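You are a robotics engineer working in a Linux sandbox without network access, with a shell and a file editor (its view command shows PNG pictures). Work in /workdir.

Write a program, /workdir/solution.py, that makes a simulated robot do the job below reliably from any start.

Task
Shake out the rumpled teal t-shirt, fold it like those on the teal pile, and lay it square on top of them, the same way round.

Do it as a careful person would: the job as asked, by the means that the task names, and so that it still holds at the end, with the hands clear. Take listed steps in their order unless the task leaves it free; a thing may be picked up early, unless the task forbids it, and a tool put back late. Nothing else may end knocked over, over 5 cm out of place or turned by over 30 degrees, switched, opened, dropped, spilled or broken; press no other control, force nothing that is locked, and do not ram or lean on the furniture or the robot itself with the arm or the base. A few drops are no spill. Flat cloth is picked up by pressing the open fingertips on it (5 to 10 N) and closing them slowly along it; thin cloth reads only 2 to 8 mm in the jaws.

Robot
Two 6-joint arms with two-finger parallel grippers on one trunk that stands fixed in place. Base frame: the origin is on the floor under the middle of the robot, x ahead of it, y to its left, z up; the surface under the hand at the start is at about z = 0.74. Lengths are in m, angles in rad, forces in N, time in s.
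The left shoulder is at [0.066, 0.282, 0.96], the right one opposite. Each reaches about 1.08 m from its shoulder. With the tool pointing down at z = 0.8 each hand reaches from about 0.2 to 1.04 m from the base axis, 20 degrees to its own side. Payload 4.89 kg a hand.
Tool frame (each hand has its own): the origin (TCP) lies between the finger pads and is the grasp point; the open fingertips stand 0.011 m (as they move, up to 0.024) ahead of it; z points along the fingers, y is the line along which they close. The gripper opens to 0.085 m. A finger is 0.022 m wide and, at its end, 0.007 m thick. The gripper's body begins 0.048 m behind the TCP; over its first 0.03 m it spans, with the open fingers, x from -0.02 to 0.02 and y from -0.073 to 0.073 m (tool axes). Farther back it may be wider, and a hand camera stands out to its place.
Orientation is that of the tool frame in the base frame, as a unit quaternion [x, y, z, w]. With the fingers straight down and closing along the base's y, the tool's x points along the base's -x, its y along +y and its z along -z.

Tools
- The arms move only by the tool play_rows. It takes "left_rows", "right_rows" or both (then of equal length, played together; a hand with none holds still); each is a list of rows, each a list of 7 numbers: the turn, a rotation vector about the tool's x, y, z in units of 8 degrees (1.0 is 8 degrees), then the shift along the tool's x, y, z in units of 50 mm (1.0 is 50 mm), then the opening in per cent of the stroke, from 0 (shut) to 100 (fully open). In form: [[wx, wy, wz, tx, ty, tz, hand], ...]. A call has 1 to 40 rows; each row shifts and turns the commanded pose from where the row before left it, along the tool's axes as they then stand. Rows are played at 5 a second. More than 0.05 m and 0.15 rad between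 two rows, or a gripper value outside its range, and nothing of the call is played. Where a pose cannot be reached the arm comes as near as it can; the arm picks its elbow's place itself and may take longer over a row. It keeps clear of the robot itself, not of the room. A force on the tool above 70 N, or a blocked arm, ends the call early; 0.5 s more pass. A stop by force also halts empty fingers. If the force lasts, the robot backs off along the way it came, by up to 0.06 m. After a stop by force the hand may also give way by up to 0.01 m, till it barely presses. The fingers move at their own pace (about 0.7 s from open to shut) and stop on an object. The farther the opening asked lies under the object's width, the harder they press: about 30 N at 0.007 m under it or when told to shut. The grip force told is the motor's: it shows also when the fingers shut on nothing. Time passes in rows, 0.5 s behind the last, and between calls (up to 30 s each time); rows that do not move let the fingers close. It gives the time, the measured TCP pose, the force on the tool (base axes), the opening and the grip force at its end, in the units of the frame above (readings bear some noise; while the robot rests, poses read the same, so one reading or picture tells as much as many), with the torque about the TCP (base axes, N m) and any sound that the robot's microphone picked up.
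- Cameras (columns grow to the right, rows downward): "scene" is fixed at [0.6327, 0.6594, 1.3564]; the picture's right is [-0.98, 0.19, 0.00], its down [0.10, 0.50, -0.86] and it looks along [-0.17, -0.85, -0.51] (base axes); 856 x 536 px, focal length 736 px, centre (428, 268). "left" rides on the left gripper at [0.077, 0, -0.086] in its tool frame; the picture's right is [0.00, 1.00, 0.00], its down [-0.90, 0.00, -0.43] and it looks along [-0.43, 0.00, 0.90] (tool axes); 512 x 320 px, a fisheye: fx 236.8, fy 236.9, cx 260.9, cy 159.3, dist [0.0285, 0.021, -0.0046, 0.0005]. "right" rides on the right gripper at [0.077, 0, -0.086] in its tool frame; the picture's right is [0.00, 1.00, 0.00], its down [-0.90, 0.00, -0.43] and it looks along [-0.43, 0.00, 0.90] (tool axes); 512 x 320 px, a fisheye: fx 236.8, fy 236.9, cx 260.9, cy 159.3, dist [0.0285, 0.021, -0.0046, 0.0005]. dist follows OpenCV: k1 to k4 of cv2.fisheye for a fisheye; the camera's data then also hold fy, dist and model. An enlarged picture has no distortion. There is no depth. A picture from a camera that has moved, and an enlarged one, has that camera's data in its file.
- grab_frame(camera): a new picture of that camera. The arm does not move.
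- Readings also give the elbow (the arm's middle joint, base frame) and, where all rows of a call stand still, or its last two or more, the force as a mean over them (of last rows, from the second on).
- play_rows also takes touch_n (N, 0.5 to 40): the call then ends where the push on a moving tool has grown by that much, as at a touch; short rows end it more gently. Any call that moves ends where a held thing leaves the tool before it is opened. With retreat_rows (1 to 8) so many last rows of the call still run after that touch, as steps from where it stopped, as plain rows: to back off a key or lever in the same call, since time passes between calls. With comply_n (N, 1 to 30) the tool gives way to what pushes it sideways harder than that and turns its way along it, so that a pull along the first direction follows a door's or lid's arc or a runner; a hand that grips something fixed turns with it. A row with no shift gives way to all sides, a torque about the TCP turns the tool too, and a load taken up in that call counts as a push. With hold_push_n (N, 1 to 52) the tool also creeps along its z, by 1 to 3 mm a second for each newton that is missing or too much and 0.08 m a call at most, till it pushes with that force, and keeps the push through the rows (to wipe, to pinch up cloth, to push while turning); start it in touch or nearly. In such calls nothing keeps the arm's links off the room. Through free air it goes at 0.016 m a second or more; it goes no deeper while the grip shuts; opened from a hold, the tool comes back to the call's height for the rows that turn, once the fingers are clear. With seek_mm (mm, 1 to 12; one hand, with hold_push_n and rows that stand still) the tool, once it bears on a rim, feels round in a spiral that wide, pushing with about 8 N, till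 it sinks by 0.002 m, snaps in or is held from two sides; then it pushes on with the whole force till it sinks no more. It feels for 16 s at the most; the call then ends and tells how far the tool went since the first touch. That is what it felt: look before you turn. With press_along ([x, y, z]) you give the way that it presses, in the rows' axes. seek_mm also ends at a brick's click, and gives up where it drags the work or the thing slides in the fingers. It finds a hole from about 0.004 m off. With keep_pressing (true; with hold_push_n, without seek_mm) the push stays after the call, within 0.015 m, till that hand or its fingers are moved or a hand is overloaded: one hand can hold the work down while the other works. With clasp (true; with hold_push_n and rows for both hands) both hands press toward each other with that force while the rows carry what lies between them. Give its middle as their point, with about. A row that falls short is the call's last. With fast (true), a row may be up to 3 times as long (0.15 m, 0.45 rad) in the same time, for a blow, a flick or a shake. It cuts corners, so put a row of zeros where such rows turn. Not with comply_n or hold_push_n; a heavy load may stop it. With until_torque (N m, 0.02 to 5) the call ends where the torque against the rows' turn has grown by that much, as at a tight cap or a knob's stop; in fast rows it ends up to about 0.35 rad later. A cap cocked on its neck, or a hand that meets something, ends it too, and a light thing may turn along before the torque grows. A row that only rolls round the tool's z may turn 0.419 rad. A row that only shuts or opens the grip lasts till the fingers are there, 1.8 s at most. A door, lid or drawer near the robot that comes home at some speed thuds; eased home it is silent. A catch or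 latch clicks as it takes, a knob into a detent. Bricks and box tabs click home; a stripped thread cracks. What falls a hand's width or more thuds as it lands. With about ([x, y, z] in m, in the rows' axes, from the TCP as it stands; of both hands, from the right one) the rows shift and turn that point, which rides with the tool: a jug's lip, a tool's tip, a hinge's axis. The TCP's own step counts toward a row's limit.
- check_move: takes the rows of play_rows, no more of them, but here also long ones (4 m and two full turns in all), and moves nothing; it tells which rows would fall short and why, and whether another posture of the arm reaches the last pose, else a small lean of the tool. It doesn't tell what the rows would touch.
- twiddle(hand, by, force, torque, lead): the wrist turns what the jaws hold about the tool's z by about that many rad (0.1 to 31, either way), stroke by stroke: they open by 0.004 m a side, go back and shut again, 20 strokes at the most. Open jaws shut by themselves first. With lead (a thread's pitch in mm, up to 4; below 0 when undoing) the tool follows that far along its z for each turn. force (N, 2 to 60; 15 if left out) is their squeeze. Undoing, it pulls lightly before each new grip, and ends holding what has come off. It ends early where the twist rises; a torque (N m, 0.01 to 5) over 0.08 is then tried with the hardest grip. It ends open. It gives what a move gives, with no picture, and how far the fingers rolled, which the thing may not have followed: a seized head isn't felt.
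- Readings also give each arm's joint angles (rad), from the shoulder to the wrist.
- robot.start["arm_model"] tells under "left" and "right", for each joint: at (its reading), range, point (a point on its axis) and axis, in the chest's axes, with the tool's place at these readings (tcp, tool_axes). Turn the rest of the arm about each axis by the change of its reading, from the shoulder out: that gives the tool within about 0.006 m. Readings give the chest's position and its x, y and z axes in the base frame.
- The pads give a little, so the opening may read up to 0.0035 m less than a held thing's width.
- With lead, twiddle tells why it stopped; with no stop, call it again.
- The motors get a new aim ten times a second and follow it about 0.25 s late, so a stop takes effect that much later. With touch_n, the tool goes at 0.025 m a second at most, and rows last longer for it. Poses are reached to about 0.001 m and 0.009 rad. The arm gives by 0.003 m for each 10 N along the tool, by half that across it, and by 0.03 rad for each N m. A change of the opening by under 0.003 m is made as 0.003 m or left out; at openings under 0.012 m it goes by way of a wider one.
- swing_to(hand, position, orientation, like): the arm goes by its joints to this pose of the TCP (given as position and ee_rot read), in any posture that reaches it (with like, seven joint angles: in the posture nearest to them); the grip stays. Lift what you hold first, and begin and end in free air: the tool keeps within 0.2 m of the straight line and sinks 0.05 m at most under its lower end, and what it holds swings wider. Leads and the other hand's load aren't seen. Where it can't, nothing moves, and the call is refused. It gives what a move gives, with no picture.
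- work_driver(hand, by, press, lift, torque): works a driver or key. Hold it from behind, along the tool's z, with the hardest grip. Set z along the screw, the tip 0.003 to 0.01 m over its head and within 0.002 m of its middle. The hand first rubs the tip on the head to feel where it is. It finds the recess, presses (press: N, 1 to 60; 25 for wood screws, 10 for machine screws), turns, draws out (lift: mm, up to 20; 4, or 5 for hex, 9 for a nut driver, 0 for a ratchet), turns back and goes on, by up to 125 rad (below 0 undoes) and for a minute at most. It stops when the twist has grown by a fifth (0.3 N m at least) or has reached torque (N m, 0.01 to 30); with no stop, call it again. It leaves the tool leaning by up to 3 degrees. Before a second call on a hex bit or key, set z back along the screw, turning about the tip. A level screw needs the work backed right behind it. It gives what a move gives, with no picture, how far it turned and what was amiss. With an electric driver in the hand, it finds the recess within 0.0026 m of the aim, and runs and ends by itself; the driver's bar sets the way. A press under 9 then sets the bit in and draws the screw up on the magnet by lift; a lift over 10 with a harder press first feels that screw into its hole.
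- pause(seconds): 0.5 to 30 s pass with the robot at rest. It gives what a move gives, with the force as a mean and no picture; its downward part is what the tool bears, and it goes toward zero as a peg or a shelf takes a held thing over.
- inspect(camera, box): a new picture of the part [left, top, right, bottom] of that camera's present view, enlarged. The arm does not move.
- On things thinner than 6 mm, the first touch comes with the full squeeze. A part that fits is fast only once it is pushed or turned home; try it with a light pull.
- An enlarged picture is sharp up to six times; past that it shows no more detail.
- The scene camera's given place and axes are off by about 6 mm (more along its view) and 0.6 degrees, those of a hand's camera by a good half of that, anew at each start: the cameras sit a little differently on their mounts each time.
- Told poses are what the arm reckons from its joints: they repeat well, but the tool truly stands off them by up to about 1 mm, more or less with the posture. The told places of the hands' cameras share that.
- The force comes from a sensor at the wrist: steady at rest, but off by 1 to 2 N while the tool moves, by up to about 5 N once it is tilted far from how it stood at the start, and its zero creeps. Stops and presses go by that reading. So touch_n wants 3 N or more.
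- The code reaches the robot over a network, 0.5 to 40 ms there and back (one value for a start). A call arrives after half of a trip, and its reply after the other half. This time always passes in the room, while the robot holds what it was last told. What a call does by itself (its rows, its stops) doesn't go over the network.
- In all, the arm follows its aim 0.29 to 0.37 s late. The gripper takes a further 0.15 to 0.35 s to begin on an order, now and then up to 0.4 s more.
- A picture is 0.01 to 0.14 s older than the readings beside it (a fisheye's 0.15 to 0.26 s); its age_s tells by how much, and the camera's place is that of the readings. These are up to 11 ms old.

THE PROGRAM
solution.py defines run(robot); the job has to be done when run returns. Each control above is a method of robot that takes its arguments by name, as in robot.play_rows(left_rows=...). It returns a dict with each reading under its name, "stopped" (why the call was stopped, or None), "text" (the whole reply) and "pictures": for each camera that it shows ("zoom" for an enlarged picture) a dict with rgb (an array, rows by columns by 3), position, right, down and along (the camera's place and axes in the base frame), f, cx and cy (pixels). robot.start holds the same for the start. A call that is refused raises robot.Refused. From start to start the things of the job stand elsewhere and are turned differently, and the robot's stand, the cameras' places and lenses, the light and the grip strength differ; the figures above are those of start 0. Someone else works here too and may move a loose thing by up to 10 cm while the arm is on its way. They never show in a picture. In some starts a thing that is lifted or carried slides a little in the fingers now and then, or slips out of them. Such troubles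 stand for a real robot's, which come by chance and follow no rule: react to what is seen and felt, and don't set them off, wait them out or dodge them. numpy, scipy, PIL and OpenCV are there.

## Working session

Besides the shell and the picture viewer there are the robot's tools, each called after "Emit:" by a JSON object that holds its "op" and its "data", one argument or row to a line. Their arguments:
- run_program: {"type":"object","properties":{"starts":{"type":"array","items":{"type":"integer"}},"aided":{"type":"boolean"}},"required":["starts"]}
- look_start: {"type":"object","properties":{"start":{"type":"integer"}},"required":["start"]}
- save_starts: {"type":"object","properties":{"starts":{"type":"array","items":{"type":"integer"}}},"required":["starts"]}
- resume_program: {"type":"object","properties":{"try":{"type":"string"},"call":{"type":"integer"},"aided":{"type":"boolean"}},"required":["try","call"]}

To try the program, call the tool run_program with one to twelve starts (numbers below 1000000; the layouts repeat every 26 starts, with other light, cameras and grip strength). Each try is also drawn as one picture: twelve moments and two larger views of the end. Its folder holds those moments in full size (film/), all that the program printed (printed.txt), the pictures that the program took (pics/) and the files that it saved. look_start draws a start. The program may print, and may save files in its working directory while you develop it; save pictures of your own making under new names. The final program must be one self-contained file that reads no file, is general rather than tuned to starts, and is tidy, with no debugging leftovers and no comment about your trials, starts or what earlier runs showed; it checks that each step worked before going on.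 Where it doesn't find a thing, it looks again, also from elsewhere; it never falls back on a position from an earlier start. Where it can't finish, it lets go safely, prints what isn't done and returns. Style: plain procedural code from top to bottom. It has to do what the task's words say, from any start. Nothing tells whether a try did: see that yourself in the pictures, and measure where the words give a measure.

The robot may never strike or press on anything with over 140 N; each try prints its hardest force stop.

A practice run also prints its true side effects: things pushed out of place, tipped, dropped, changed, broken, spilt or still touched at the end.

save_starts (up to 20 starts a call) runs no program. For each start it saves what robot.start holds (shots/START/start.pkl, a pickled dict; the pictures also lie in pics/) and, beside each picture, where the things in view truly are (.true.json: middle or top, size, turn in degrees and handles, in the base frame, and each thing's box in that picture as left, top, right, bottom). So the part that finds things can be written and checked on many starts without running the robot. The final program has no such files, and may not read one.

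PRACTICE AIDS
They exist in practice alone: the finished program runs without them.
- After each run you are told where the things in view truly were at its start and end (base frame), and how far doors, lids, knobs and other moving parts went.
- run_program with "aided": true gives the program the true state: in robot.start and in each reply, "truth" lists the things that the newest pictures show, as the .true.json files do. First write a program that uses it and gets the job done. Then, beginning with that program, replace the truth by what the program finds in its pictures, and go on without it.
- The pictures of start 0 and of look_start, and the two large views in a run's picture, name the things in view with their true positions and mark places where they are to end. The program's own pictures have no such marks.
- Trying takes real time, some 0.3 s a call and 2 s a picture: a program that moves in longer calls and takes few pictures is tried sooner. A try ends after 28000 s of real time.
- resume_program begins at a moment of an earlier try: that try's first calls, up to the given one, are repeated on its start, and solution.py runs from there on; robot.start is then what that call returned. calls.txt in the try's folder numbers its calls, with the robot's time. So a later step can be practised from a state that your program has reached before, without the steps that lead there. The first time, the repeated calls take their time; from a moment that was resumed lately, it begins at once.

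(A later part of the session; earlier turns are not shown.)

View /workdir/tmp/m1.png

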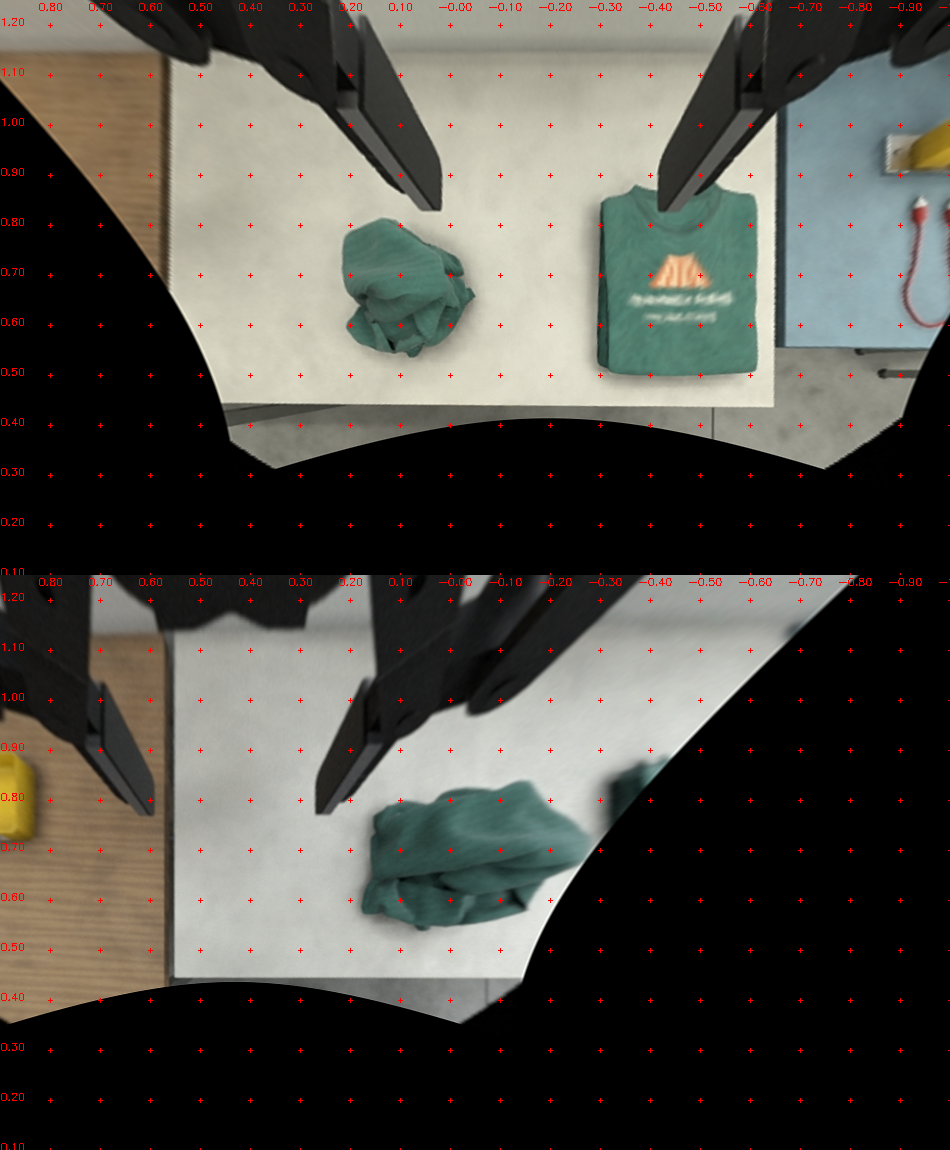

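```bash
cd /workdir; cat > solution.py <<'E'
import numpy as np, time, os
from scipy.spatial.transform import Rotation as Rot
S={}
def note(r,label=''):
    S['r']=r
    print(label,'t',r['clock'],'real',round(time.time()-S['t0'],1),'stop',r['stopped'],list(r.get('pictures',{}).keys()))
    for h in('left','right'): print('  ',h,r[h+'_position'],r[h+'_wrist_force'],r[h+'_width'],r[h+'_grasp_force'])
    for t in (r.get('truth') or []):
        print('   T',t)
    return r
def pose(h):
    return np.array(S['r'][h+'_position']),Rot.from_quat(S['r'][h+'_ee_rot'])
def down(yaw=0,pitch=0):
    return Rot.from_euler('z',yaw,degrees=True)*Rot.from_euler('y',-pitch,degrees=True)*Rot.from_quat([0,1,0,0])
def rows_to(h,p,R,g,n):
    p0,R0=pose(h); rv=(R0.inv()*R).as_rotvec(); out=[]
    for i in range(n):
        Ri=R0*Rot.from_rotvec(rv*i/n)
        out.append([*(rv/n/np.radians(8)),*(Ri.inv().apply((np.array(p)-p0)/n)/0.05),g])
    return [[float(a) for a in r] for r in out]
def go(robot,label,step=0.045,kw={},**tg):
    n=1
    for h,(p,R,g) in tg.items():
        p0,R0=pose(h)
        n=max(n,int(np.ceil(np.linalg.norm(np.array(p)-p0)/step)),int(np.ceil((R0.inv()*R).magnitude()/0.14)))
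    return note(robot.play_rows(**{h+'_rows':rows_to(h,p,R,g,n) for h,(p,R,g) in tg.items()},**kw),label)
def run(robot):
    S['t0']=time.time(); print(os.getcwd())
    note(robot.start,'start')
    c=[0.651,0.057]
    r=go(robot,'over pile',right=([0.69,-0.43,1.05],down(0,-25),100),left=([c[0],c[1],1.05],down(0,-25),100))
    print(r['text'])
    r=note(robot.inspect(camera='right',box=[130,40,390,200]),'zoom'); print({k:v for k,v in r['pictures']['zoom'].items() if k!='rgb'},r['pictures']['zoom']['rgb'].shape)
    note(robot.grab_frame(camera='left'),'frame')
    go(robot,'above',left=([c[0],c[1],0.92],down(0,0),100))
    go(robot,'down',left=([c[0],c[1],0.80],down(0,0),100),step=0.03)
    go(robot,'shut',left=([c[0],c[1],0.80],down(0,0),0))
    go(robot,'lift',left=([c[0],c[1],1.2],down(0,0),0))
    note(robot.grab_frame(camera='scene'),'frame')
    go(robot,'lift',left=([c[0],c[1],1.5],down(0,60),0),right=([0.6,-0.45,1.1],down(90,70),100))
    note(robot.grab_frame(camera='right'),'frame')
    note(robot.pause(seconds=2),'pause')
E
```

```text
(no output)
```

Emit:
{"op": "run_program", "data": {
  "starts": [6],
  "aided": true
}}

```text
start 6: the program crashed; ended at 3 s after 2 calls; force stops 0; side effects: none; picture: runs/003_start6/film.png
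truly, at the start (base frame, m): teal t-shirt middle [0.651, 0.057, 0.785], its own corners (two of the hem, then the upper outer ends) [[0.651, 0.045, 0.795], [0.732, 0.086, 0.741], [0.676, 0.047, 0.741], [0.623, 0.179, 0.741]], the middle of its top edge [0.647, 0.095, 0.744], 13% lying open; folded teal t-shirt middle [0.691, -0.434, 0.769], turned -89.0 degrees; folded teal t-shirt middle [0.708, -0.429, 0.749], turned -91.0 degrees
truly, at the end (base frame, m): teal t-shirt middle [0.651, 0.057, 0.785], its own corners (two of the hem, then the upper outer ends) [[0.651, 0.045, 0.795], [0.732, 0.086, 0.741], [0.676, 0.047, 0.741], [0.623, 0.179, 0.741]], the middle of its top edge [0.647, 0.095, 0.744], 13% lying open; folded teal t-shirt middle [0.691, -0.434, 0.769], turned -89.0 degrees; folded teal t-shirt middle [0.708, -0.429, 0.749], turned -91.0 degrees
 {'name': 'folded teal t-shirt', 'centre': [0.708, -0.429, 0.749], 'size': [0.286, 0.372, 0.02], 'yaw': -91.0, 'tilt': 0, 'foot_top_z': [0.736, 0.762]}
over pile t 2.5 real 3.8 stop None []
   left [0.6506, 0.0569, 1.0497] [0.7, 0.2, 0.4] 0.0852 0.1
   right [0.6898, -0.4301, 1.0502] [0.2, 0.4, -0.3] 0.0852 0.0
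   T {'name': 'teal t-shirt', 'centre': [0.651, 0.057, 0.785], 'corners': [[0.568, -0.004, 0.83], [0.729, -0.02, 0.741], [0.789, 0.137, 0.742], [0.575, 0.182, 0.741]], 'top_z': 0.873, 'own_corners': [[0.651, 0.045, 0.795], [0.732, 0.086, 0.741], [0.676, 0.047, 0.741], [0.623, 0.179, 0.741]], 'lies_open': 0.13, 'neck': [0.647, 0.095, 0.744]}
   T {'name': 'folded teal t-shirt', 'centre': [0.691, -0.434, 0.769], 'size': [0.286, 0.372, 0.02], 'yaw': -89.0, 'tilt': 0, 'foot_top_z': [0.76, 0.779]}
   T {'name': 'folded teal t-shirt', 'centre': [0.708, -0.429, 0.749], 'size': [0.286, 0.372, 0.02], 'yaw': -91.0, 'tilt': 0, 'foot_top_z': [0.736, 0.762]}
clock: 2.5
left_position: [0.6506, 0.0569, 1.0497]
left_ee_rot: [0.001, 0.976, 0.002, -0.217]
left_wrist_force: [0.7, 0.2, 0.4]
left_wrist_torque: [-0.02, 0.11, 0.03]
left_width: 0.0852
left_grasp_force: 0.1
left_joint angles: [0.312, 0.752, 0.0, 0.719, 1.051, 1.445, 0.283]
left_elbow: [0.334, 0.324, 1.2699]
right_position: [0.6898, -0.4301, 1.0502]
right_ee_rot: [0.0, 0.977, 0.0, -0.215]
right_wrist_force: [0.2, 0.4, -0.3]
right_wrist_torque: [-0.05, 0.05, 0.01]
right_width: 0.0852
right_grasp_force: 0.0
right_joint angles: [-0.197, 0.59, 0.0, 0.988, 1.15, 1.653, -0.18]
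right_elbow: [0.293, -0.4598, 1.3131]
left joints allow a turn about the tool's z of: [3.316, -2.618]
right joints allow a turn about the tool's z of: [3.142, -2.793]
chest position: [0.0, -0.0002, 0.9601]
chest axes: [[1.0, -0.0002, 0.0], [0.0002, 1.0, 0.0001], [0.0, -0.0001, 1.0]]
Traceback (most recent call last):
  File "solution.py", line 33, in run
    r=note(robot.inspect(camera='right',box=[130,40,390,200]),'zoom'); print({k:v for k,v in r['pictures']['zoom'].items() if k!='rgb'},r['pictures']['zoom']['rgb'].shape)
  File "solution.py", line 6, in note
    print(label,'t',r['clock'],'real',round(time.time()-S['t0'],1),'stop',r['stopped'],list(r.get('pictures',{}).keys()))
                    ~^^^^^^^^^
KeyError: 'clock'
```

```bash
cd /workdir; python3 - <<'E'
s=open('solution.py').read()
s=s.replace("""    S['r']=r
""","""    if 'clock' not in r:
        print(label,'real',round(time.time()-S['t0'],1),list(r.keys())); return r
    S['r']=r
""").replace("""        print('   T',t)""","""        if 'neck' in t: print('   T',t['own_corners'],t['neck'],t['lies_open'])""").replace("    print(r['text'])\n","")
open('solution.py','w').write(s)
E
```

```text
(no output)
```

Emit:
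{"op": "run_program", "data": {
  "starts": [6],
  "aided": true
}}

```text
start 6: the program ran to its end; ended at 17 s after 11 calls; force stops 0; side effects: crew tee is still touched; picture: runs/004_start6/film.png
truly, at the start (base frame, m): teal t-shirt middle [0.651, 0.057, 0.785], its own corners (two of the hem, then the upper outer ends) [[0.651, 0.045, 0.795], [0.732, 0.086, 0.741], [0.676, 0.047, 0.741], [0.623, 0.179, 0.741]], the middle of its top edge [0.647, 0.095, 0.744], 13% lying open; folded teal t-shirt middle [0.691, -0.434, 0.769], turned -89.0 degrees; folded teal t-shirt middle [0.708, -0.429, 0.749], turned -91.0 degrees
truly, at the end (base frame, m): teal t-shirt middle [0.701, 0.057, 1.363], its own corners (two of the hem, then the upper outer ends) [[0.691, 0.054, 1.469], [0.767, 0.091, 1.212], [0.73, 0.035, 1.076], [0.668, 0.124, 1.282]], the middle of its top edge [0.662, 0.05, 1.305], 8% lying open; folded teal t-shirt middle [0.691, -0.434, 0.769], turned -89.0 degrees; folded teal t-shirt middle [0.708, -0.429, 0.749], turned -91.0 degrees
left [0.6506, 0.0569, 1.0497] [0.7, 0.2, 0.4] 0.0852 0.1
   right [0.6898, -0.4301, 1.0502] [0.2, 0.4, -0.3] 0.0852 0.0
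   T [[0.651, 0.045, 0.795], [0.732, 0.086, 0.741], [0.676, 0.047, 0.741], [0.623, 0.179, 0.741]] [0.647, 0.095, 0.744] 0.13
zoom real 5.1 ['stopped', 'text', '1.64 times; it has an f, cx and cy of its own', 'truth', 'pictures']
{'position': array([ 0.6569, -0.4296,  1.1596]), 'right': array([1.e-03, 1.e+00, 2.e-04]), 'down': array([ 0.9999, -0.001 ,  0.0116]), 'along': array([ 1.160e-02,  2.000e-04, -9.999e-01]), 'f': 388.1, 'cx': 258.1, 'cy': 336.3, 'age_s': 0.244} (512, 512, 3)
frame real 6.7 ['stopped', 'text', 'taken', 'truth', 'pictures']
above t 4.1 real 8.9 stop None []
   left [0.6518, 0.057, 0.9209] [0.7, 0.7, 0.8] 0.0852 0.0
   right [0.69, -0.4304, 1.0501] [0.3, 0.5, -0.9] 0.0852 0.0
   T [[0.651, 0.045, 0.795], [0.732, 0.086, 0.741], [0.676, 0.047, 0.741], [0.623, 0.179, 0.741]] [0.647, 0.095, 0.744] 0.13
down t 6.1 real 33.9 stop None []
   left [0.6509, 0.0576, 0.8007] [0.7, -0.2, 4.1] 0.0852 0.1
   right [0.69, -0.4305, 1.0502] [-0.2, 0.2, -0.7] 0.0852 0.0
   T [[0.647, 0.047, 0.769], [0.732, 0.086, 0.741], [0.676, 0.047, 0.741], [0.623, 0.18, 0.741]] [0.647, 0.095, 0.743] 0.13
shut t 7.8 real 76.4 stop None []
   left [0.6515, 0.0567, 0.8015] [0.9, 0.1, 7.2] 0.0324 5.1
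   right [0.6899, -0.4305, 1.0502] [-0.2, 0.1, -0.7] 0.0852 0.0
   T [[0.649, 0.045, 0.758], [0.732, 0.086, 0.741], [0.676, 0.047, 0.741], [0.623, 0.178, 0.742]] [0.646, 0.096, 0.743] 0.13
lift t 10.5 real 135.0 stop None []
   left [0.6509, 0.0573, 1.1976] [0.7, -0.2, -1.5] 0.0148 34.7
   right [0.69, -0.4304, 1.0502] [-0.2, 0.1, -0.6] 0.0852 0.1
   T [[0.647, 0.053, 1.149], [0.71, 0.098, 0.86], [0.602, 0.035, 0.761], [0.545, 0.094, 1.004]] [0.582, 0.056, 1.023] 0.08
frame real 137.3 ['stopped', 'text', 'taken', 'truth', 'pictures']
lift t 14.4 real 196.2 stop None []
   left [0.6511, 0.0578, 1.4998] [-1.0, 0.1, -0.7] 0.0148 34.6
   right [0.5998, -0.4502, 1.1005] [-2.7, 1.8, 1.2] 0.0852 0.1
   T [[0.691, 0.053, 1.469], [0.77, 0.09, 1.213], [0.736, 0.034, 1.077], [0.669, 0.125, 1.282]] [0.664, 0.05, 1.305] 0.08
frame real 198.6 ['stopped', 'text', 'taken', 'truth', 'pictures']
pause t 17.0 real 227.9 stop None []
   left [0.651, 0.0579, 1.4998] [-1.3, -0.2, -0.8] 0.0148 33.9
   right [0.5998, -0.45, 1.1004] [-2.6, 2.0, 1.0] 0.0852 0.1
   T [[0.691, 0.054, 1.469], [0.767, 0.091, 1.212], [0.73, 0.035, 1.076], [0.668, 0.124, 1.282]] [0.662, 0.05, 1.305] 0.08
```

```bash
cd /workdir; ls runs/004_start6 runs/004_start6/*/; cat runs/004_start6/calls.txt | cut -c1-200; head -3 runs/004_start6/printed.txt | cut -c1-200; ps aux | head -20; python3 -c "import mujoco; print(mujoco.__version__)"; lscpu | egrep 'Model name|MHz|Flags' | cut -c1-1500
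```

```text
runs/004_start6:
calls.txt
film
film.png
pics
printed.txt
solution.py

runs/004_start6/film/:
00_0s.png
01_0s.png
02_6s.png
03_6s.png
04_6s.png
05_11s.png
06_11s.png
07_17s.png
08_17s.png
09_17s.png
10_17s.png
11_17s.png

runs/004_start6/pics/:
000_left.json
000_left.png
000_right.json
000_right.png
000_scene.json
000_scene.png
002_zoom.json
002_zoom.png
003_left.json
003_left.png
009_scene.json
009_scene.png
011_right.json
011_right.png
1 2.5 s play_rows
2 2.6 s inspect
3 2.6 s grab_frame
4 4.1 s play_rows
5 6.1 s play_rows
6 7.8 s play_rows
7 10.5 s play_rows
8 10.5 s grab_frame
9 14.4 s play_rows
10 14.5 s grab_frame
11 17.0 s pause
/workdir/runs/004_start6
start t 0.0 real 0.0 stop None ['scene', 'right', 'left']
   left [0.5956, 0.4344, 1.0234] [0.0, 0.0, 0.0] 0.0852 0.1
USER       PID %CPU %MEM    VSZ   RSS TTY      STAT START   TIME COMMAND
root         1  0.3  0.3  64680 12592 ?        S<Ll 10:57   0:04 /process_api --firecracker-init --addr 0.0.0.0:2024 --max-ws-buffer-size 32768 --block-local-connections --log-vsock-port 5002 --control-vsock-port 5001 --listen-vsock-port 2024 --tcp-readiness-only --auth-required
root         2  0.0  0.0      0     0 ?        S    10:57   0:00 [kthreadd]
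root         3  0.0  0.0      0     0 ?        S    10:57   0:00 [pool_workqueue_release]
root         4  0.0  0.0      0     0 ?        I<   10:57   0:00 [kworker/R-rcu_gp]
root         5  0.0  0.0      0     0 ?        I<   10:57   0:00 [kworker/R-sync_wq]
root         6  0.0  0.0      0     0 ?        I<   10:57   0:00 [kworker/R-kvfree_rcu_reclaim]
root         7  0.0  0.0      0     0 ?        I<   10:57   0:00 [kworker/R-slub_flushwq]
root         8  0.0  0.0      0     0 ?        I<   10:57   0:00 [kworker/R-netns]
root        10  0.0  0.0      0     0 ?        I<   10:57   0:00 [kworker/0:0H-kblockd]
root        11  0.0  0.0      0     0 ?        I    10:57   0:00 [kworker/0:1-cgroup_pidlist_destroy]
root        12  0.0  0.0      0     0 ?        I    10:57   0:00 [kworker/u8:0-ext4-rsv-conversion]
root        13  0.0  0.0      0     0 ?        I<   10:57   0:00 [kworker/R-mm_percpu_wq]
root        14  0.0  0.0      0     0 ?        S    10:57   0:00 [ksoftirqd/0]
root        15  0.0  0.0      0     0 ?        I    10:57   0:00 [rcu_preempt]
root        16  0.0  0.0      0     0 ?        S    10:57   0:00 [rcu_exp_par_gp_kthread_worker/0]
root        17  0.0  0.0      0     0 ?        S    10:57   0:00 [rcu_exp_gp_kthread_worker]
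root        18  0.0  0.0      0     0 ?        S    10:57   0:00 [migration/0]
root        19  0.0  0.0      0     0 ?        I<   10:57   0:00 [kworker/R-vmap_drain]
root        20  0.0  0.0      0     0 ?        I<   10:57   0:00 [kworker/R-vmap_drain_helpers]
3.10.0bash: lscpu: command not found
```

View /workdir/runs/004_start6/film.png

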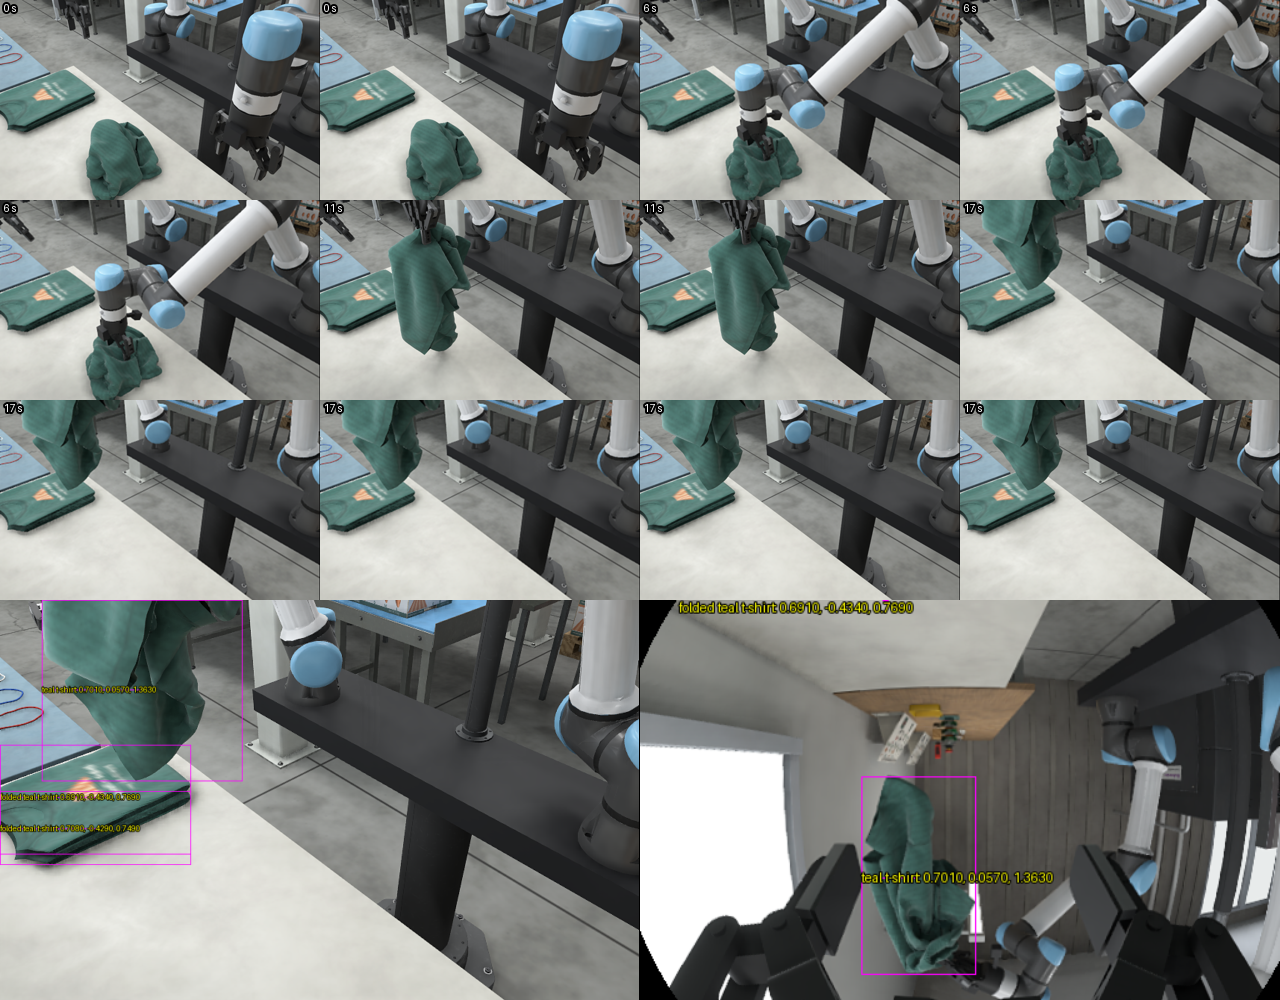

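View /workdir/runs/004_start6/pics/002_zoom.png

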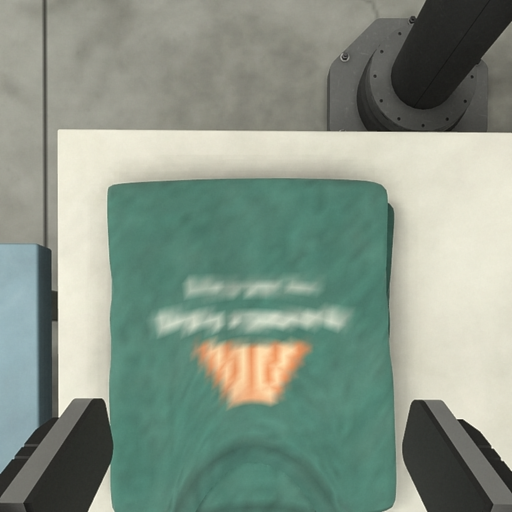

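View /workdir/tmp/m1.png

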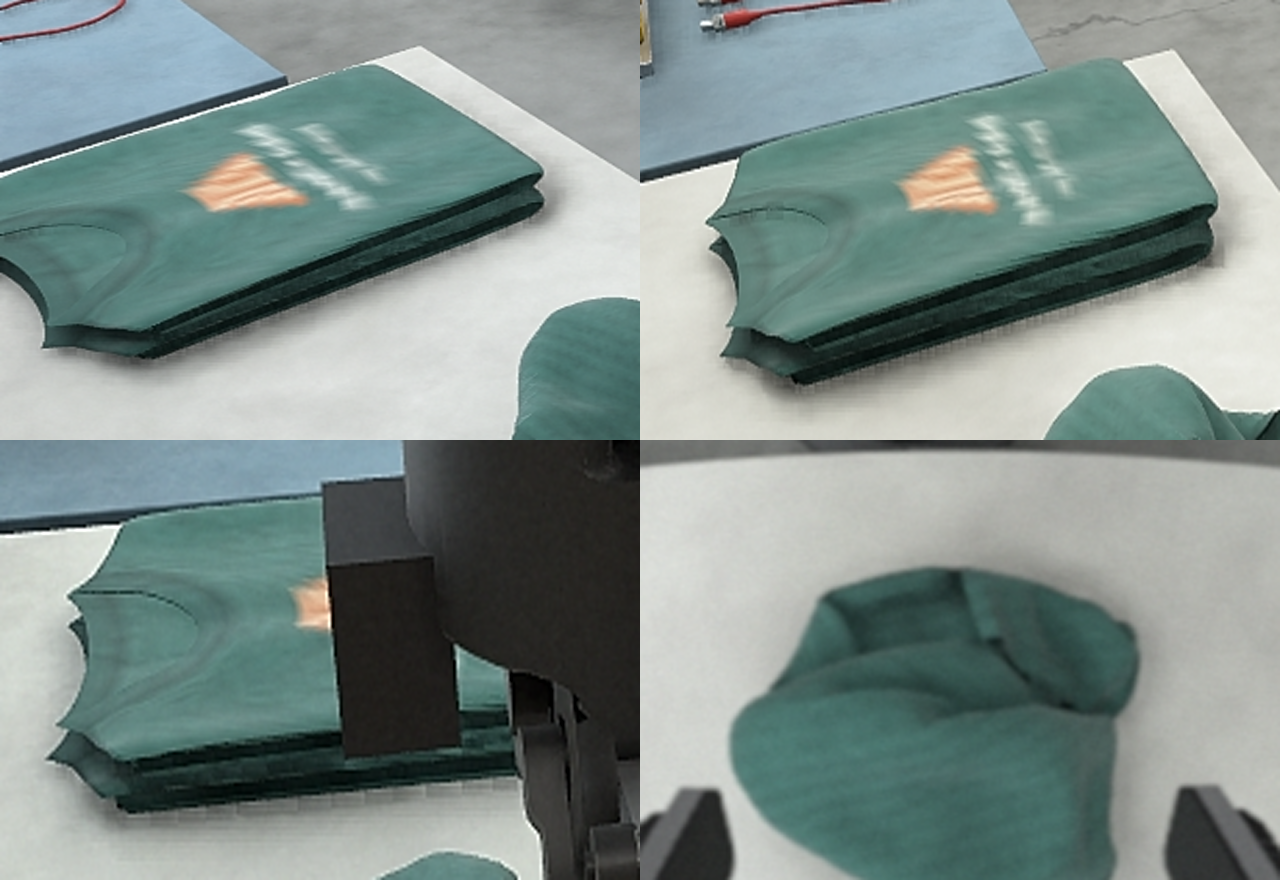

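```bash
cd /workdir; mkdir -p src; cat > src/lib0.py <<'E'
import time, pickle
import numpy as np, cv2
from scipy.spatial.transform import Rotation as Rot
HANDS=('left','right'); SIDE={'left':1,'right':-1}; OTHER={'left':'right','right':'left'}
S={}
def log(r,label):
    S['n']=S.get('n',0)+1
    o=f"{S['n']:3d} {label} t={r['clock']} real={time.time()-S['t0']:.0f}"+(f" STOP {r['stopped']}" if r['stopped'] else '')
    for h in HANDS: o+=f" | {h[0]} {np.round(r[h+'_position'],3).tolist()} F{r[h+'_wrist_force']} w{r[h+'_width']} g{r[h+'_grasp_force']}"
    print(o)
    for t in (r.get('truth') or []):
        if 'neck' in t: S['T']=t; print('      T',t['own_corners'],t['neck'],t['lies_open'],flush=True)
    known=('clock','left','right','chest')
    for l in r['text'].split('\n'):
        if not l.startswith(known): print('      >',l[:300])
def begin(robot):
    S['t0']=time.time(); S['robot']=robot; S['r']=robot.start; S['n']=-1
    S['grip']={h:(100 if robot.start[h+'_width']>0.02 else 0) for h in HANDS}
    log(robot.start,'start')
def pose(h):
    return np.array(S['r'][h+'_position']),Rot.from_quat(S['r'][h+'_ee_rot'])
def aim(az=0,tilt=0,yaw=0):
    a=np.radians(az)
    return Rot.from_rotvec(np.radians(tilt)*np.array([np.sin(a),-np.cos(a),0]))*Rot.from_euler('z',yaw,degrees=True)*Rot.from_quat([0,1,0,0])
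def stretch(h,p,R):
    z=R.apply([0,0,1]); w=np.array(p)-0.242*z-[0.06,0.42*SIDE[h],0.96]
    r=np.hypot(w[0],w[1]); phi=np.arctan2(w[1],w[0])+SIDE[h]*np.arcsin(min(1,0.134/r))
    n=np.array([-np.sin(phi),np.cos(phi),0]); a=np.cross(z,n); s=np.linalg.norm(a); w=w-0.1*a/s
    return float(np.hypot(w[0]*np.cos(phi)+w[1]*np.sin(phi),w[2])),float(s)
def move(label,*legs,**kw):
    cur={h:pose(h) for h in HANDS}; used=[h for h in HANDS if any(h in l for l in legs)]
    rows={h:[] for h in used}; k=2.9 if kw.get('fast') else 0.97
    for leg in legs:
        n=leg.get('n',1); tg={}
        for h in used:
            p,R,g=leg.get(h,(None,None,None))
            tg[h]=(cur[h][0] if p is None else np.array(p,float),cur[h][1] if R is None else R,S['grip'][h] if g is None else g)
            n=max(n,int(np.ceil(np.linalg.norm(tg[h][0]-cur[h][0])/min(leg.get('step',1),0.05*k))),int(np.ceil((cur[h][1].inv()*tg[h][1]).magnitude()/(0.15*k))))
        for h in used:
            (p0,R0),(p,R,g)=cur[h],tg[h]; rv=(R0.inv()*R).as_rotvec(); g0=S['grip'][h]
            for i in range(n):
                Ri=R0*Rot.from_rotvec(rv*i/n)
                gi=g0+(g-g0)*(i+1)/n if leg.get('ramp') else g
                rows[h].append([float(a) for a in (*(rv/n/np.radians(8)),*(Ri.inv().apply((p-p0)/n)/0.05),gi)])
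            cur[h]=(p,R); S['grip'][h]=g
    for i in range(0,len(rows[used[0]]),40):
        r=S['r']=S['robot'].play_rows(**{h+'_rows':rows[h][i:i+40] for h in used},**kw); log(r,label+f"[{len(rows[used[0]][i:i+40])}]")
        if r['stopped']: break
    return r
def snap(cam):
    r=S['robot'].grab_frame(camera=cam); S['n']+=1
    for t in (r.get('truth') or []):
        if 'neck' in t: S['T']=t
    return r['pictures'][cam]
def wait(s):
    S['r']=S['robot'].pause(seconds=s); log(S['r'],'pause')
def ext(w): return 0.024-(0.057-np.sqrt(0.057**2-(w/2-0.006)**2))
E
cat > src/e1.py <<'E'
def run(robot):
    begin(robot); T=S['T']; c=np.array(T['centre']); key=round(c[0],3)
    mode={0.651:0,0.725:1,0.568:2,0.654:3}[key]
    if mode in (0,1):
        z=[0.85,0.825][mode]
        move('down',{'left':([c[0]+0.01,c[1],0.92],aim(),100)},{'left':([c[0]+0.01,c[1],z],None,None),'step':0.03},{'left':(None,None,0)})
    else:
        q=np.array(T['own_corners'][3]); d=c-q; d[2]=0; d/=np.linalg.norm(d); p=q+0.015*d
        yaw=(np.degrees(np.arctan2(d[1],d[0]))-90+90)%180-90
        g=[100,60][mode-2]
        move('above',{'left':([p[0],p[1],0.90],aim(yaw=yaw),g)},{'left':([p[0],p[1],0.785],None,None)})
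        move('touch',{'left':([p[0],p[1],0.745],None,None),'step':0.005},touch_n=5)
        move('pinch',{'left':(None,None,0),'n':8,'ramp':True},hold_push_n=7)
    snap('left')
    p=pose('left')[0]
    move('lift',{'left':([p[0],p[1],1.0],None,0),'right':([0.5,-0.45,1.05],aim(0,0,45),100)},
        {'left':([0.62,0.1,1.6],aim(-30,80,-30),0),'right':([0.55,-0.45,1.05],aim(80,70,80),100)},fast=True)
    snap('right'); snap('scene')
    move('shake',*[{'left':([0.62,0.1,1.6+d],None,0)} for d in (-0.12,-0.12,0,0,-0.12,-0.12,0,0)],fast=True)
    snap('right'); snap('left')
E
cat src/lib0.py src/e1.py > solution.py; python3 - <<'E'
exec(open('/workdir/src/lib0.py').read())
print(aim(0,60).apply([0,0,1]), aim(90,60,90).as_matrix().round(2))
print(stretch('left',[0.5901, 0.3073, 1.0765],aim()),np.hypot(np.hypot(.4853-.099+0.0334,0),.3586))
print(stretch('left',[0.62,0.1,1.6],aim(-30,80,-30)),stretch('right',[0.55,-0.45,1.05],aim(80,70,80)))
E
```

```text
[ 0.8660254  0.        -0.5      ] [[-0.   -1.    0.  ]
 [-0.5   0.    0.87]
 [-0.87  0.   -0.5 ]]
(0.5561020550334673, 1.0) 0.5520344645038024
(0.6887423108995318, 0.9436079109351515) (0.5141220718387355, 0.6318340848041436)
```

Emit:
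{"op": "run_program", "data": {
  "starts": [6,12,14,10],
  "aided": true
}}

```text
start 6: the program ran to its end; ended at 12 s after 8 calls; force stops 0; side effects: crew tee is still touched; picture: runs/005_start6/film.png
truly, at the start (base frame, m): teal t-shirt middle [0.651, 0.057, 0.785], its own corners (two of the hem, then the upper outer ends) [[0.651, 0.045, 0.795], [0.732, 0.086, 0.741], [0.676, 0.047, 0.741], [0.623, 0.179, 0.741]], the middle of its top edge [0.647, 0.095, 0.744], 13% lying open; folded teal t-shirt middle [0.691, -0.434, 0.769], turned -89.0 degrees; folded teal t-shirt middle [0.708, -0.429, 0.749], turned -91.0 degrees
truly, at the end (base frame, m): teal t-shirt middle [0.662, 0.076, 1.413], its own corners (two of the hem, then the upper outer ends) [[0.7, 0.085, 1.479], [0.733, 0.072, 1.296], [0.642, 0.049, 1.121], [0.629, 0.125, 1.299]], the middle of its top edge [0.675, 0.071, 1.274], 7% lying open; folded teal t-shirt middle [0.691, -0.434, 0.769], turned -89.0 degrees; folded teal t-shirt middle [0.708, -0.429, 0.749], turned -91.0 degrees
  0 start t=0.0 real=0 | l [0.596, 0.434, 1.023] F[0.0, 0.0, 0.0] w0.0852 g0.1 | r [0.592, -0.198, 1.108] F[0.0, 0.0, 0.0] w0.0852 g0.0
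      T [[0.651, 0.045, 0.795], [0.732, 0.086, 0.741], [0.676, 0.047, 0.741], [0.623, 0.179, 0.741]] [0.647, 0.095, 0.744] 0.13
  1 down[13] t=6.3 real=72 | l [0.662, 0.057, 0.85] F[0.7, 0.0, 1.0] w0.0064 g23.5 | r [0.592, -0.198, 1.108] F[0.0, 0.0, -0.4] w0.0852 g0.1
      T [[0.649, 0.047, 0.785], [0.732, 0.086, 0.741], [0.676, 0.047, 0.741], [0.622, 0.18, 0.743]] [0.647, 0.095, 0.744] 0.13
  3 lift[7] t=9.3 real=136 | l [0.62, 0.099, 1.6] F[0.0, -0.8, 0.4] w0.0052 g38.1 | r [0.55, -0.451, 1.05] F[-2.9, 2.0, 1.6] w0.0852 g0.0
      T [[0.701, 0.083, 1.48], [0.738, 0.063, 1.299], [0.666, 0.04, 1.125], [0.637, 0.128, 1.299]] [0.687, 0.075, 1.274] 0.08
  6 shake[8] t=11.7 real=171 | l [0.62, 0.1, 1.6] F[0.0, -0.6, 0.3] w0.0052 g37.6 | r [0.55, -0.451, 1.05] F[-3.4, 1.9, 1.4] w0.0852 g0.0
      T [[0.7, 0.085, 1.48], [0.731, 0.072, 1.296], [0.645, 0.047, 1.121], [0.63, 0.124, 1.299]] [0.675, 0.071, 1.274] 0.07

start 12: the program ran to its end; ended at 10 s after 8 calls; force stops 0; side effects: crew tee is still touched; picture: runs/005_start12/film.png
truly, at the start (base frame, m): teal t-shirt middle [0.725, 0.018, 0.785], its own corners (two of the hem, then the upper outer ends) [[0.726, 0.006, 0.795], [0.806, 0.048, 0.741], [0.75, 0.009, 0.741], [0.696, 0.141, 0.741]], the middle of its top edge [0.721, 0.057, 0.744], 13% lying open
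truly, at the end (base frame, m): teal t-shirt middle [0.666, 0.077, 1.433], its own corners (two of the hem, then the upper outer ends) [[0.693, 0.103, 1.489], [0.735, 0.056, 1.321], [0.685, 0.024, 1.175], [0.607, 0.111, 1.296]], the middle of its top edge [0.667, 0.104, 1.279], 7% lying open; folded teal t-shirt middle [0.741, -0.484, 0.769], turned -89.0 degrees; folded teal t-shirt middle [0.758, -0.479, 0.749], turned -91.0 degrees
  0 start t=0.0 real=0 | l [0.674, 0.273, 1.024] F[0.0, 0.0, 0.0] w0.0853 g0.0 | r [0.588, -0.156, 1.107] F[0.0, 0.0, 0.0] w0.0853 g0.1
      T [[0.726, 0.006, 0.795], [0.806, 0.048, 0.741], [0.75, 0.009, 0.741], [0.696, 0.141, 0.741]] [0.721, 0.057, 0.744] 0.13
  1 down[11] t=5.3 real=82 | l [0.735, 0.017, 0.826] F[0.3, -0.3, 2.1] w0.0083 g24.7 | r [0.588, -0.156, 1.107] F[0.3, 0.2, 0.4] w0.0853 g0.0
      T [[0.719, 0.011, 0.773], [0.806, 0.048, 0.741], [0.75, 0.009, 0.741], [0.692, 0.143, 0.743]] [0.721, 0.058, 0.743] 0.13
  3 lift[8] t=8.0 real=148 | l [0.62, 0.096, 1.6] F[-0.1, 0.2, -1.0] w0.0075 g21.6 | r [0.55, -0.45, 1.051] F[-1.3, 0.8, -2.3] w0.0853 g0.1
      T [[0.698, 0.098, 1.494], [0.743, 0.046, 1.329], [0.693, 0.015, 1.18], [0.62, 0.111, 1.297]] [0.684, 0.102, 1.282] 0.07
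  6 shake[8] t=10.4 real=185 | l [0.62, 0.1, 1.6] F[-0.5, 0.8, -1.1] w0.0075 g21.6 | r [0.55, -0.45, 1.051] F[-1.8, 1.4, -1.7] w0.0853 g0.2
      T [[0.693, 0.103, 1.489], [0.733, 0.056, 1.321], [0.685, 0.024, 1.175], [0.607, 0.111, 1.296]] [0.668, 0.104, 1.279] 0.07

start 14: the program ran to its end; ended at 14 s after 10 calls; force stops 0; side effects: crew tee is still touched; picture: runs/005_start14/film.png
truly, at the start (base frame, m): teal t-shirt middle [0.568, -0.006, 0.785], its own corners (two of the hem, then the upper outer ends) [[0.566, -0.018, 0.795], [0.654, 0.0, 0.741], [0.59, -0.022, 0.741], [0.573, 0.119, 0.741]], the middle of its top edge [0.575, 0.032, 0.744], 13% lying open; folded teal t-shirt middle [0.541, -0.484, 0.769], turned -89.0 degrees; folded teal t-shirt middle [0.558, -0.479, 0.749], turned -91.0 degrees
truly, at the end (base frame, m): teal t-shirt middle [0.643, 0.079, 1.254], its own corners (two of the hem, then the upper outer ends) [[0.656, 0.021, 1.076], [0.689, 0.047, 0.883], [0.698, 0.031, 1.019], [0.647, 0.086, 1.604]], the middle of its top edge [0.587, 0.04, 1.367], 8% lying open; folded teal t-shirt middle [0.541, -0.484, 0.769], turned -89.0 degrees; folded teal t-shirt middle [0.558, -0.479, 0.749], turned -91.0 degrees
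  0 start t=0.0 real=0 | l [0.647, 0.392, 1.062] F[0.0, 0.0, 0.0] w0.0852 g0.1 | r [0.68, -0.24, 1.052] F[0.0, 0.0, 0.0] w0.0852 g0.1
      T [[0.566, -0.018, 0.795], [0.654, 0.0, 0.741], [0.59, -0.022, 0.741], [0.573, 0.119, 0.741]] [0.575, 0.032, 0.744] 0.13
  1 above[10] t=2.7 real=15 | l [0.572, 0.104, 0.786] F[-0.1, 0.4, 1.3] w0.0852 g0.1 | r [0.68, -0.24, 1.052] F[0.1, 0.1, 0.3] w0.0852 g0.0
      T [[0.566, -0.017, 0.792], [0.654, 0.0, 0.741], [0.59, -0.022, 0.741], [0.574, 0.12, 0.741]] [0.574, 0.032, 0.743] 0.13
  2 touch[9] t=4.9 real=62 STOP stopped in row 9 (left hand): the force on the tool changed by as much as was asked; the commanded pose now lies on the row's line, as far along as the tool got | l [0.573, 0.104, 0.759] F[0.1, 0.9, 2.6] w0.0852 g0.7 | r [0.68, -0.24, 1.052] F[0.1, 0.0, 0.3] w0.0852 g0.1
      T [[0.566, -0.017, 0.788], [0.654, 0.0, 0.741], [0.59, -0.023, 0.741], [0.579, 0.12, 0.741]] [0.574, 0.029, 0.743] 0.13
      > stopped in row 9 (left hand): the force on the tool changed by as much as was asked; the commanded pose now lies on the row's line, as far along as the tool got
  3 pinch[8] t=9.0 real=146 | l [0.574, 0.104, 0.77] F[-0.3, -1.6, 7.4] w0.0064 g21.7 | r [0.68, -0.24, 1.052] F[0.0, 0.2, 0.2] w0.0852 g0.1
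      T [[0.572, 0.004, 0.788], [0.655, 0.001, 0.741], [0.59, -0.022, 0.741], [0.58, 0.106, 0.742]] [0.574, 0.034, 0.744] 0.14
  5 lift[7] t=11.3 real=194 | l [0.622, 0.096, 1.596] F[-2.2, -3.0, -5.2] w0.0056 g19.8 | r [0.55, -0.45, 1.05] F[-1.2, -1.2, -0.8] w0.0852 g0.0
      T [[0.659, 0.036, 1.073], [0.603, 0.117, 0.875], [0.726, 0.018, 1.018], [0.65, 0.082, 1.598]] [0.598, 0.021, 1.362] 0.14
  8 shake[8] t=13.6 real=222 | l [0.619, 0.1, 1.601] F[-2.8, -2.9, -5.4] w0.0056 g19.7 | r [0.55, -0.45, 1.05] F[-1.4, -1.0, -0.4] w0.0852 g0.1
      T [[0.656, 0.021, 1.076], [0.689, 0.046, 0.883], [0.698, 0.031, 1.019], [0.647, 0.086, 1.604]] [0.588, 0.04, 1.367] 0.08

start 10: the program ran to its end; ended at 18 s after 10 calls; force stops 0; side effects: crew tee is still touched; picture: runs/005_start10/film.png
truly, at the start (base frame, m): teal t-shirt middle [0.654, 0.071, 0.785], its own corners (two of the hem, then the upper outer ends) [[0.65, 0.059, 0.795], [0.74, 0.063, 0.741], [0.673, 0.051, 0.741], [0.68, 0.194, 0.741]], the middle of its top edge [0.667, 0.107, 0.744], 13% lying open; folded teal t-shirt middle [0.741, -0.484, 0.769], turned -89.0 degrees; folded teal t-shirt middle [0.758, -0.479, 0.749], turned -91.0 degrees
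truly, at the end (base frame, m): teal t-shirt middle [0.634, 0.096, 1.182], its own corners (two of the hem, then the upper outer ends) [[0.654, 0.181, 1.059], [0.692, 0.007, 0.825], [0.639, 0.068, 0.905], [0.647, 0.088, 1.6]], the middle of its top edge [0.629, 0.154, 1.226], 9% lying open; folded teal t-shirt middle [0.741, -0.484, 0.769], turned -89.0 degrees
  0 start t=0.0 real=0 | l [0.701, 0.376, 1.018] F[0.0, 0.0, 0.0] w0.0853 g0.1 | r [0.598, -0.263, 1.113] F[0.0, 0.0, 0.0] w0.0853 g0.1
      T [[0.65, 0.059, 0.795], [0.74, 0.063, 0.741], [0.673, 0.051, 0.741], [0.68, 0.194, 0.741]] [0.667, 0.107, 0.744] 0.13
  1 above[8] t=2.4 real=12 | l [0.677, 0.179, 0.786] F[-1.4, -0.4, 0.3] w0.0512 g0.1 | r [0.598, -0.263, 1.113] F[0.3, 0.3, -0.1] w0.0853 g0.1
      T [[0.65, 0.06, 0.794], [0.74, 0.063, 0.741], [0.673, 0.051, 0.741], [0.68, 0.194, 0.741]] [0.667, 0.107, 0.744] 0.13
  2 touch[9] t=4.3 real=45 STOP stopped in row 7 (left hand): the force on the tool changed by as much as was asked; the commanded pose now lies on the row's line, as far along as the tool got | l [0.678, 0.18, 0.766] F[-0.3, 0.1, 3.3] w0.0515 g0.5 | r [0.598, -0.263, 1.113] F[0.1, 0.1, -0.1] w0.0853 g0.0
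      T [[0.651, 0.062, 0.793], [0.74, 0.063, 0.741], [0.673, 0.051, 0.741], [0.687, 0.194, 0.741]] [0.667, 0.107, 0.743] 0.13
      > stopped in row 7 (left hand): the force on the tool changed by as much as was asked; the commanded pose now lies on the row's line, as far along as the tool got
  3 pinch[8] t=13.0 real=206 | l [0.677, 0.179, 0.769] F[0.4, -1.3, 7.0] w0.0071 g6.6 | r [0.598, -0.263, 1.114] F[0.0, -0.1, -0.2] w0.0853 g0.1
      T [[0.654, 0.069, 0.791], [0.74, 0.063, 0.741], [0.673, 0.052, 0.741], [0.684, 0.181, 0.742]] [0.667, 0.109, 0.743] 0.13
  5 lift[7] t=15.5 real=246 | l [0.622, 0.094, 1.596] F[-0.9, -2.0, 1.3] w0.0065 g5.4 | r [0.55, -0.45, 1.051] F[1.3, 5.6, -0.3] w0.0853 g0.1
      T [[0.671, 0.146, 1.051], [0.625, 0.003, 0.819], [0.581, 0.041, 0.905], [0.648, 0.082, 1.597]] [0.644, 0.129, 1.22] 0.09
  8 shake[8] t=17.9 real=269 | l [0.621, 0.1, 1.599] F[0.1, -1.4, 0.4] w0.0065 g4.8 | r [0.55, -0.45, 1.051] F[1.9, 5.0, -0.8] w0.0853 g0.1
      T [[0.656, 0.182, 1.059], [0.699, 0.006, 0.826], [0.644, 0.069, 0.905], [0.647, 0.088, 1.6]] [0.631, 0.154, 1.225] 0.09
```

```bash
cd /workdir; for d in runs/005_*; do echo $d $(stat -c '%y' $d/solution.py | cut -c12-19) $(stat -c '%y' $d/pics/000_left.png | cut -c12-19) $(stat -c '%y' $d/printed.txt | cut -c12-19) $(stat -c '%y' $d/film.png | cut -c12-19); ls $d/pics | grep png | tr '\n' ' '; echo; done
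python3 - <<'E'
import cv2,numpy as np,glob
rows=[]
for s in (14,10):
    f=sorted(glob.glob(f'runs/005_start{s}/pics/*.png'))[3:]
    ims=[cv2.resize(cv2.imread(a),(512,320)) for a in f]
    rows.append(np.vstack([ims[0],ims[2],ims[3]]))
cv2.imwrite('tmp/m1.png',np.hstack(rows))
E
```

```text
runs/005_start10 11:19:43 00:00:00 11:24:13 00:00:00
000_left.png 000_right.png 000_scene.png 005_left.png 007_right.png 008_scene.png 010_right.png 011_left.png 
runs/005_start12 11:19:41 00:00:00 11:22:47 00:00:00
000_left.png 000_right.png 000_scene.png 003_left.png 005_right.png 006_scene.png 008_right.png 009_left.png 
runs/005_start14 11:19:44 00:00:00 11:23:27 00:00:00
000_left.png 000_right.png 000_scene.png 005_left.png 007_right.png 008_scene.png 010_right.png 011_left.png 
runs/005_start6 11:19:40 00:00:00 11:22:33 00:00:00
000_left.png 000_right.png 000_scene.png 003_left.png 005_right.png 006_scene.png 008_right.png 009_left.png 
```

View /workdir/tmp/m1.png

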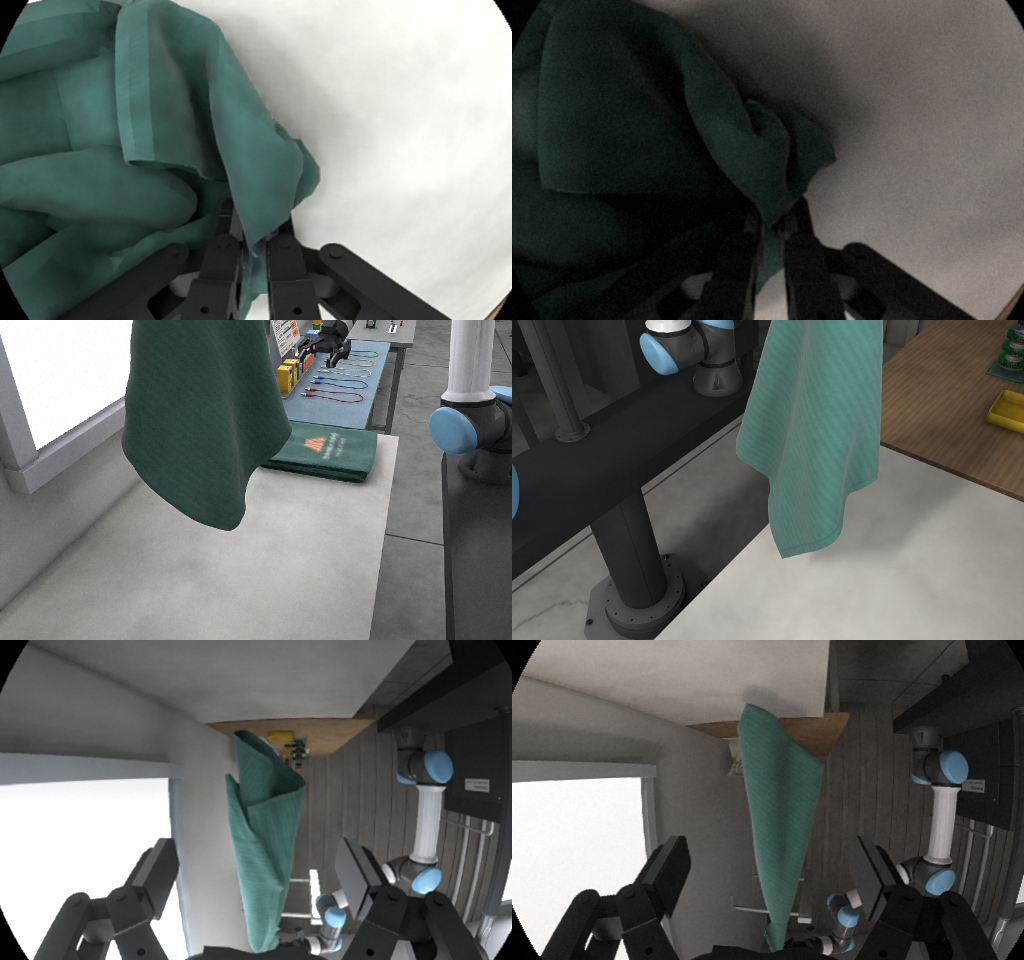

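```bash
cd /workdir; cat > src/e2.py <<'E'
def run(robot):
    begin(robot); T=S['T']; c=np.array(T['centre'])
    move('look',{'left':([0.52,0.25,1.32],aim(0,0),100),'right':([0.52,-0.25,1.32],aim(0,0),100)},fast=True)
    P={h:snap(h) for h in HANDS}
    pickle.dump(P,open('look.pkl','wb'))
    if round(c[0],3) in (0.651,0.38):
        x,y=c[0],c[1]+0.3
        for g,t in ((100,0),(60,0),(40,0),(0,0),(60,25),(0,25)):
            move('above',{'left':([x,y,0.785],aim(0,t),g)})
            move('touch',{'left':([x,y,0.74],None,None),'step':0.005},touch_n=6)
            wait(0.5)
E
cat src/lib0.py src/e2.py > solution.py
```

```text
(no output)
```

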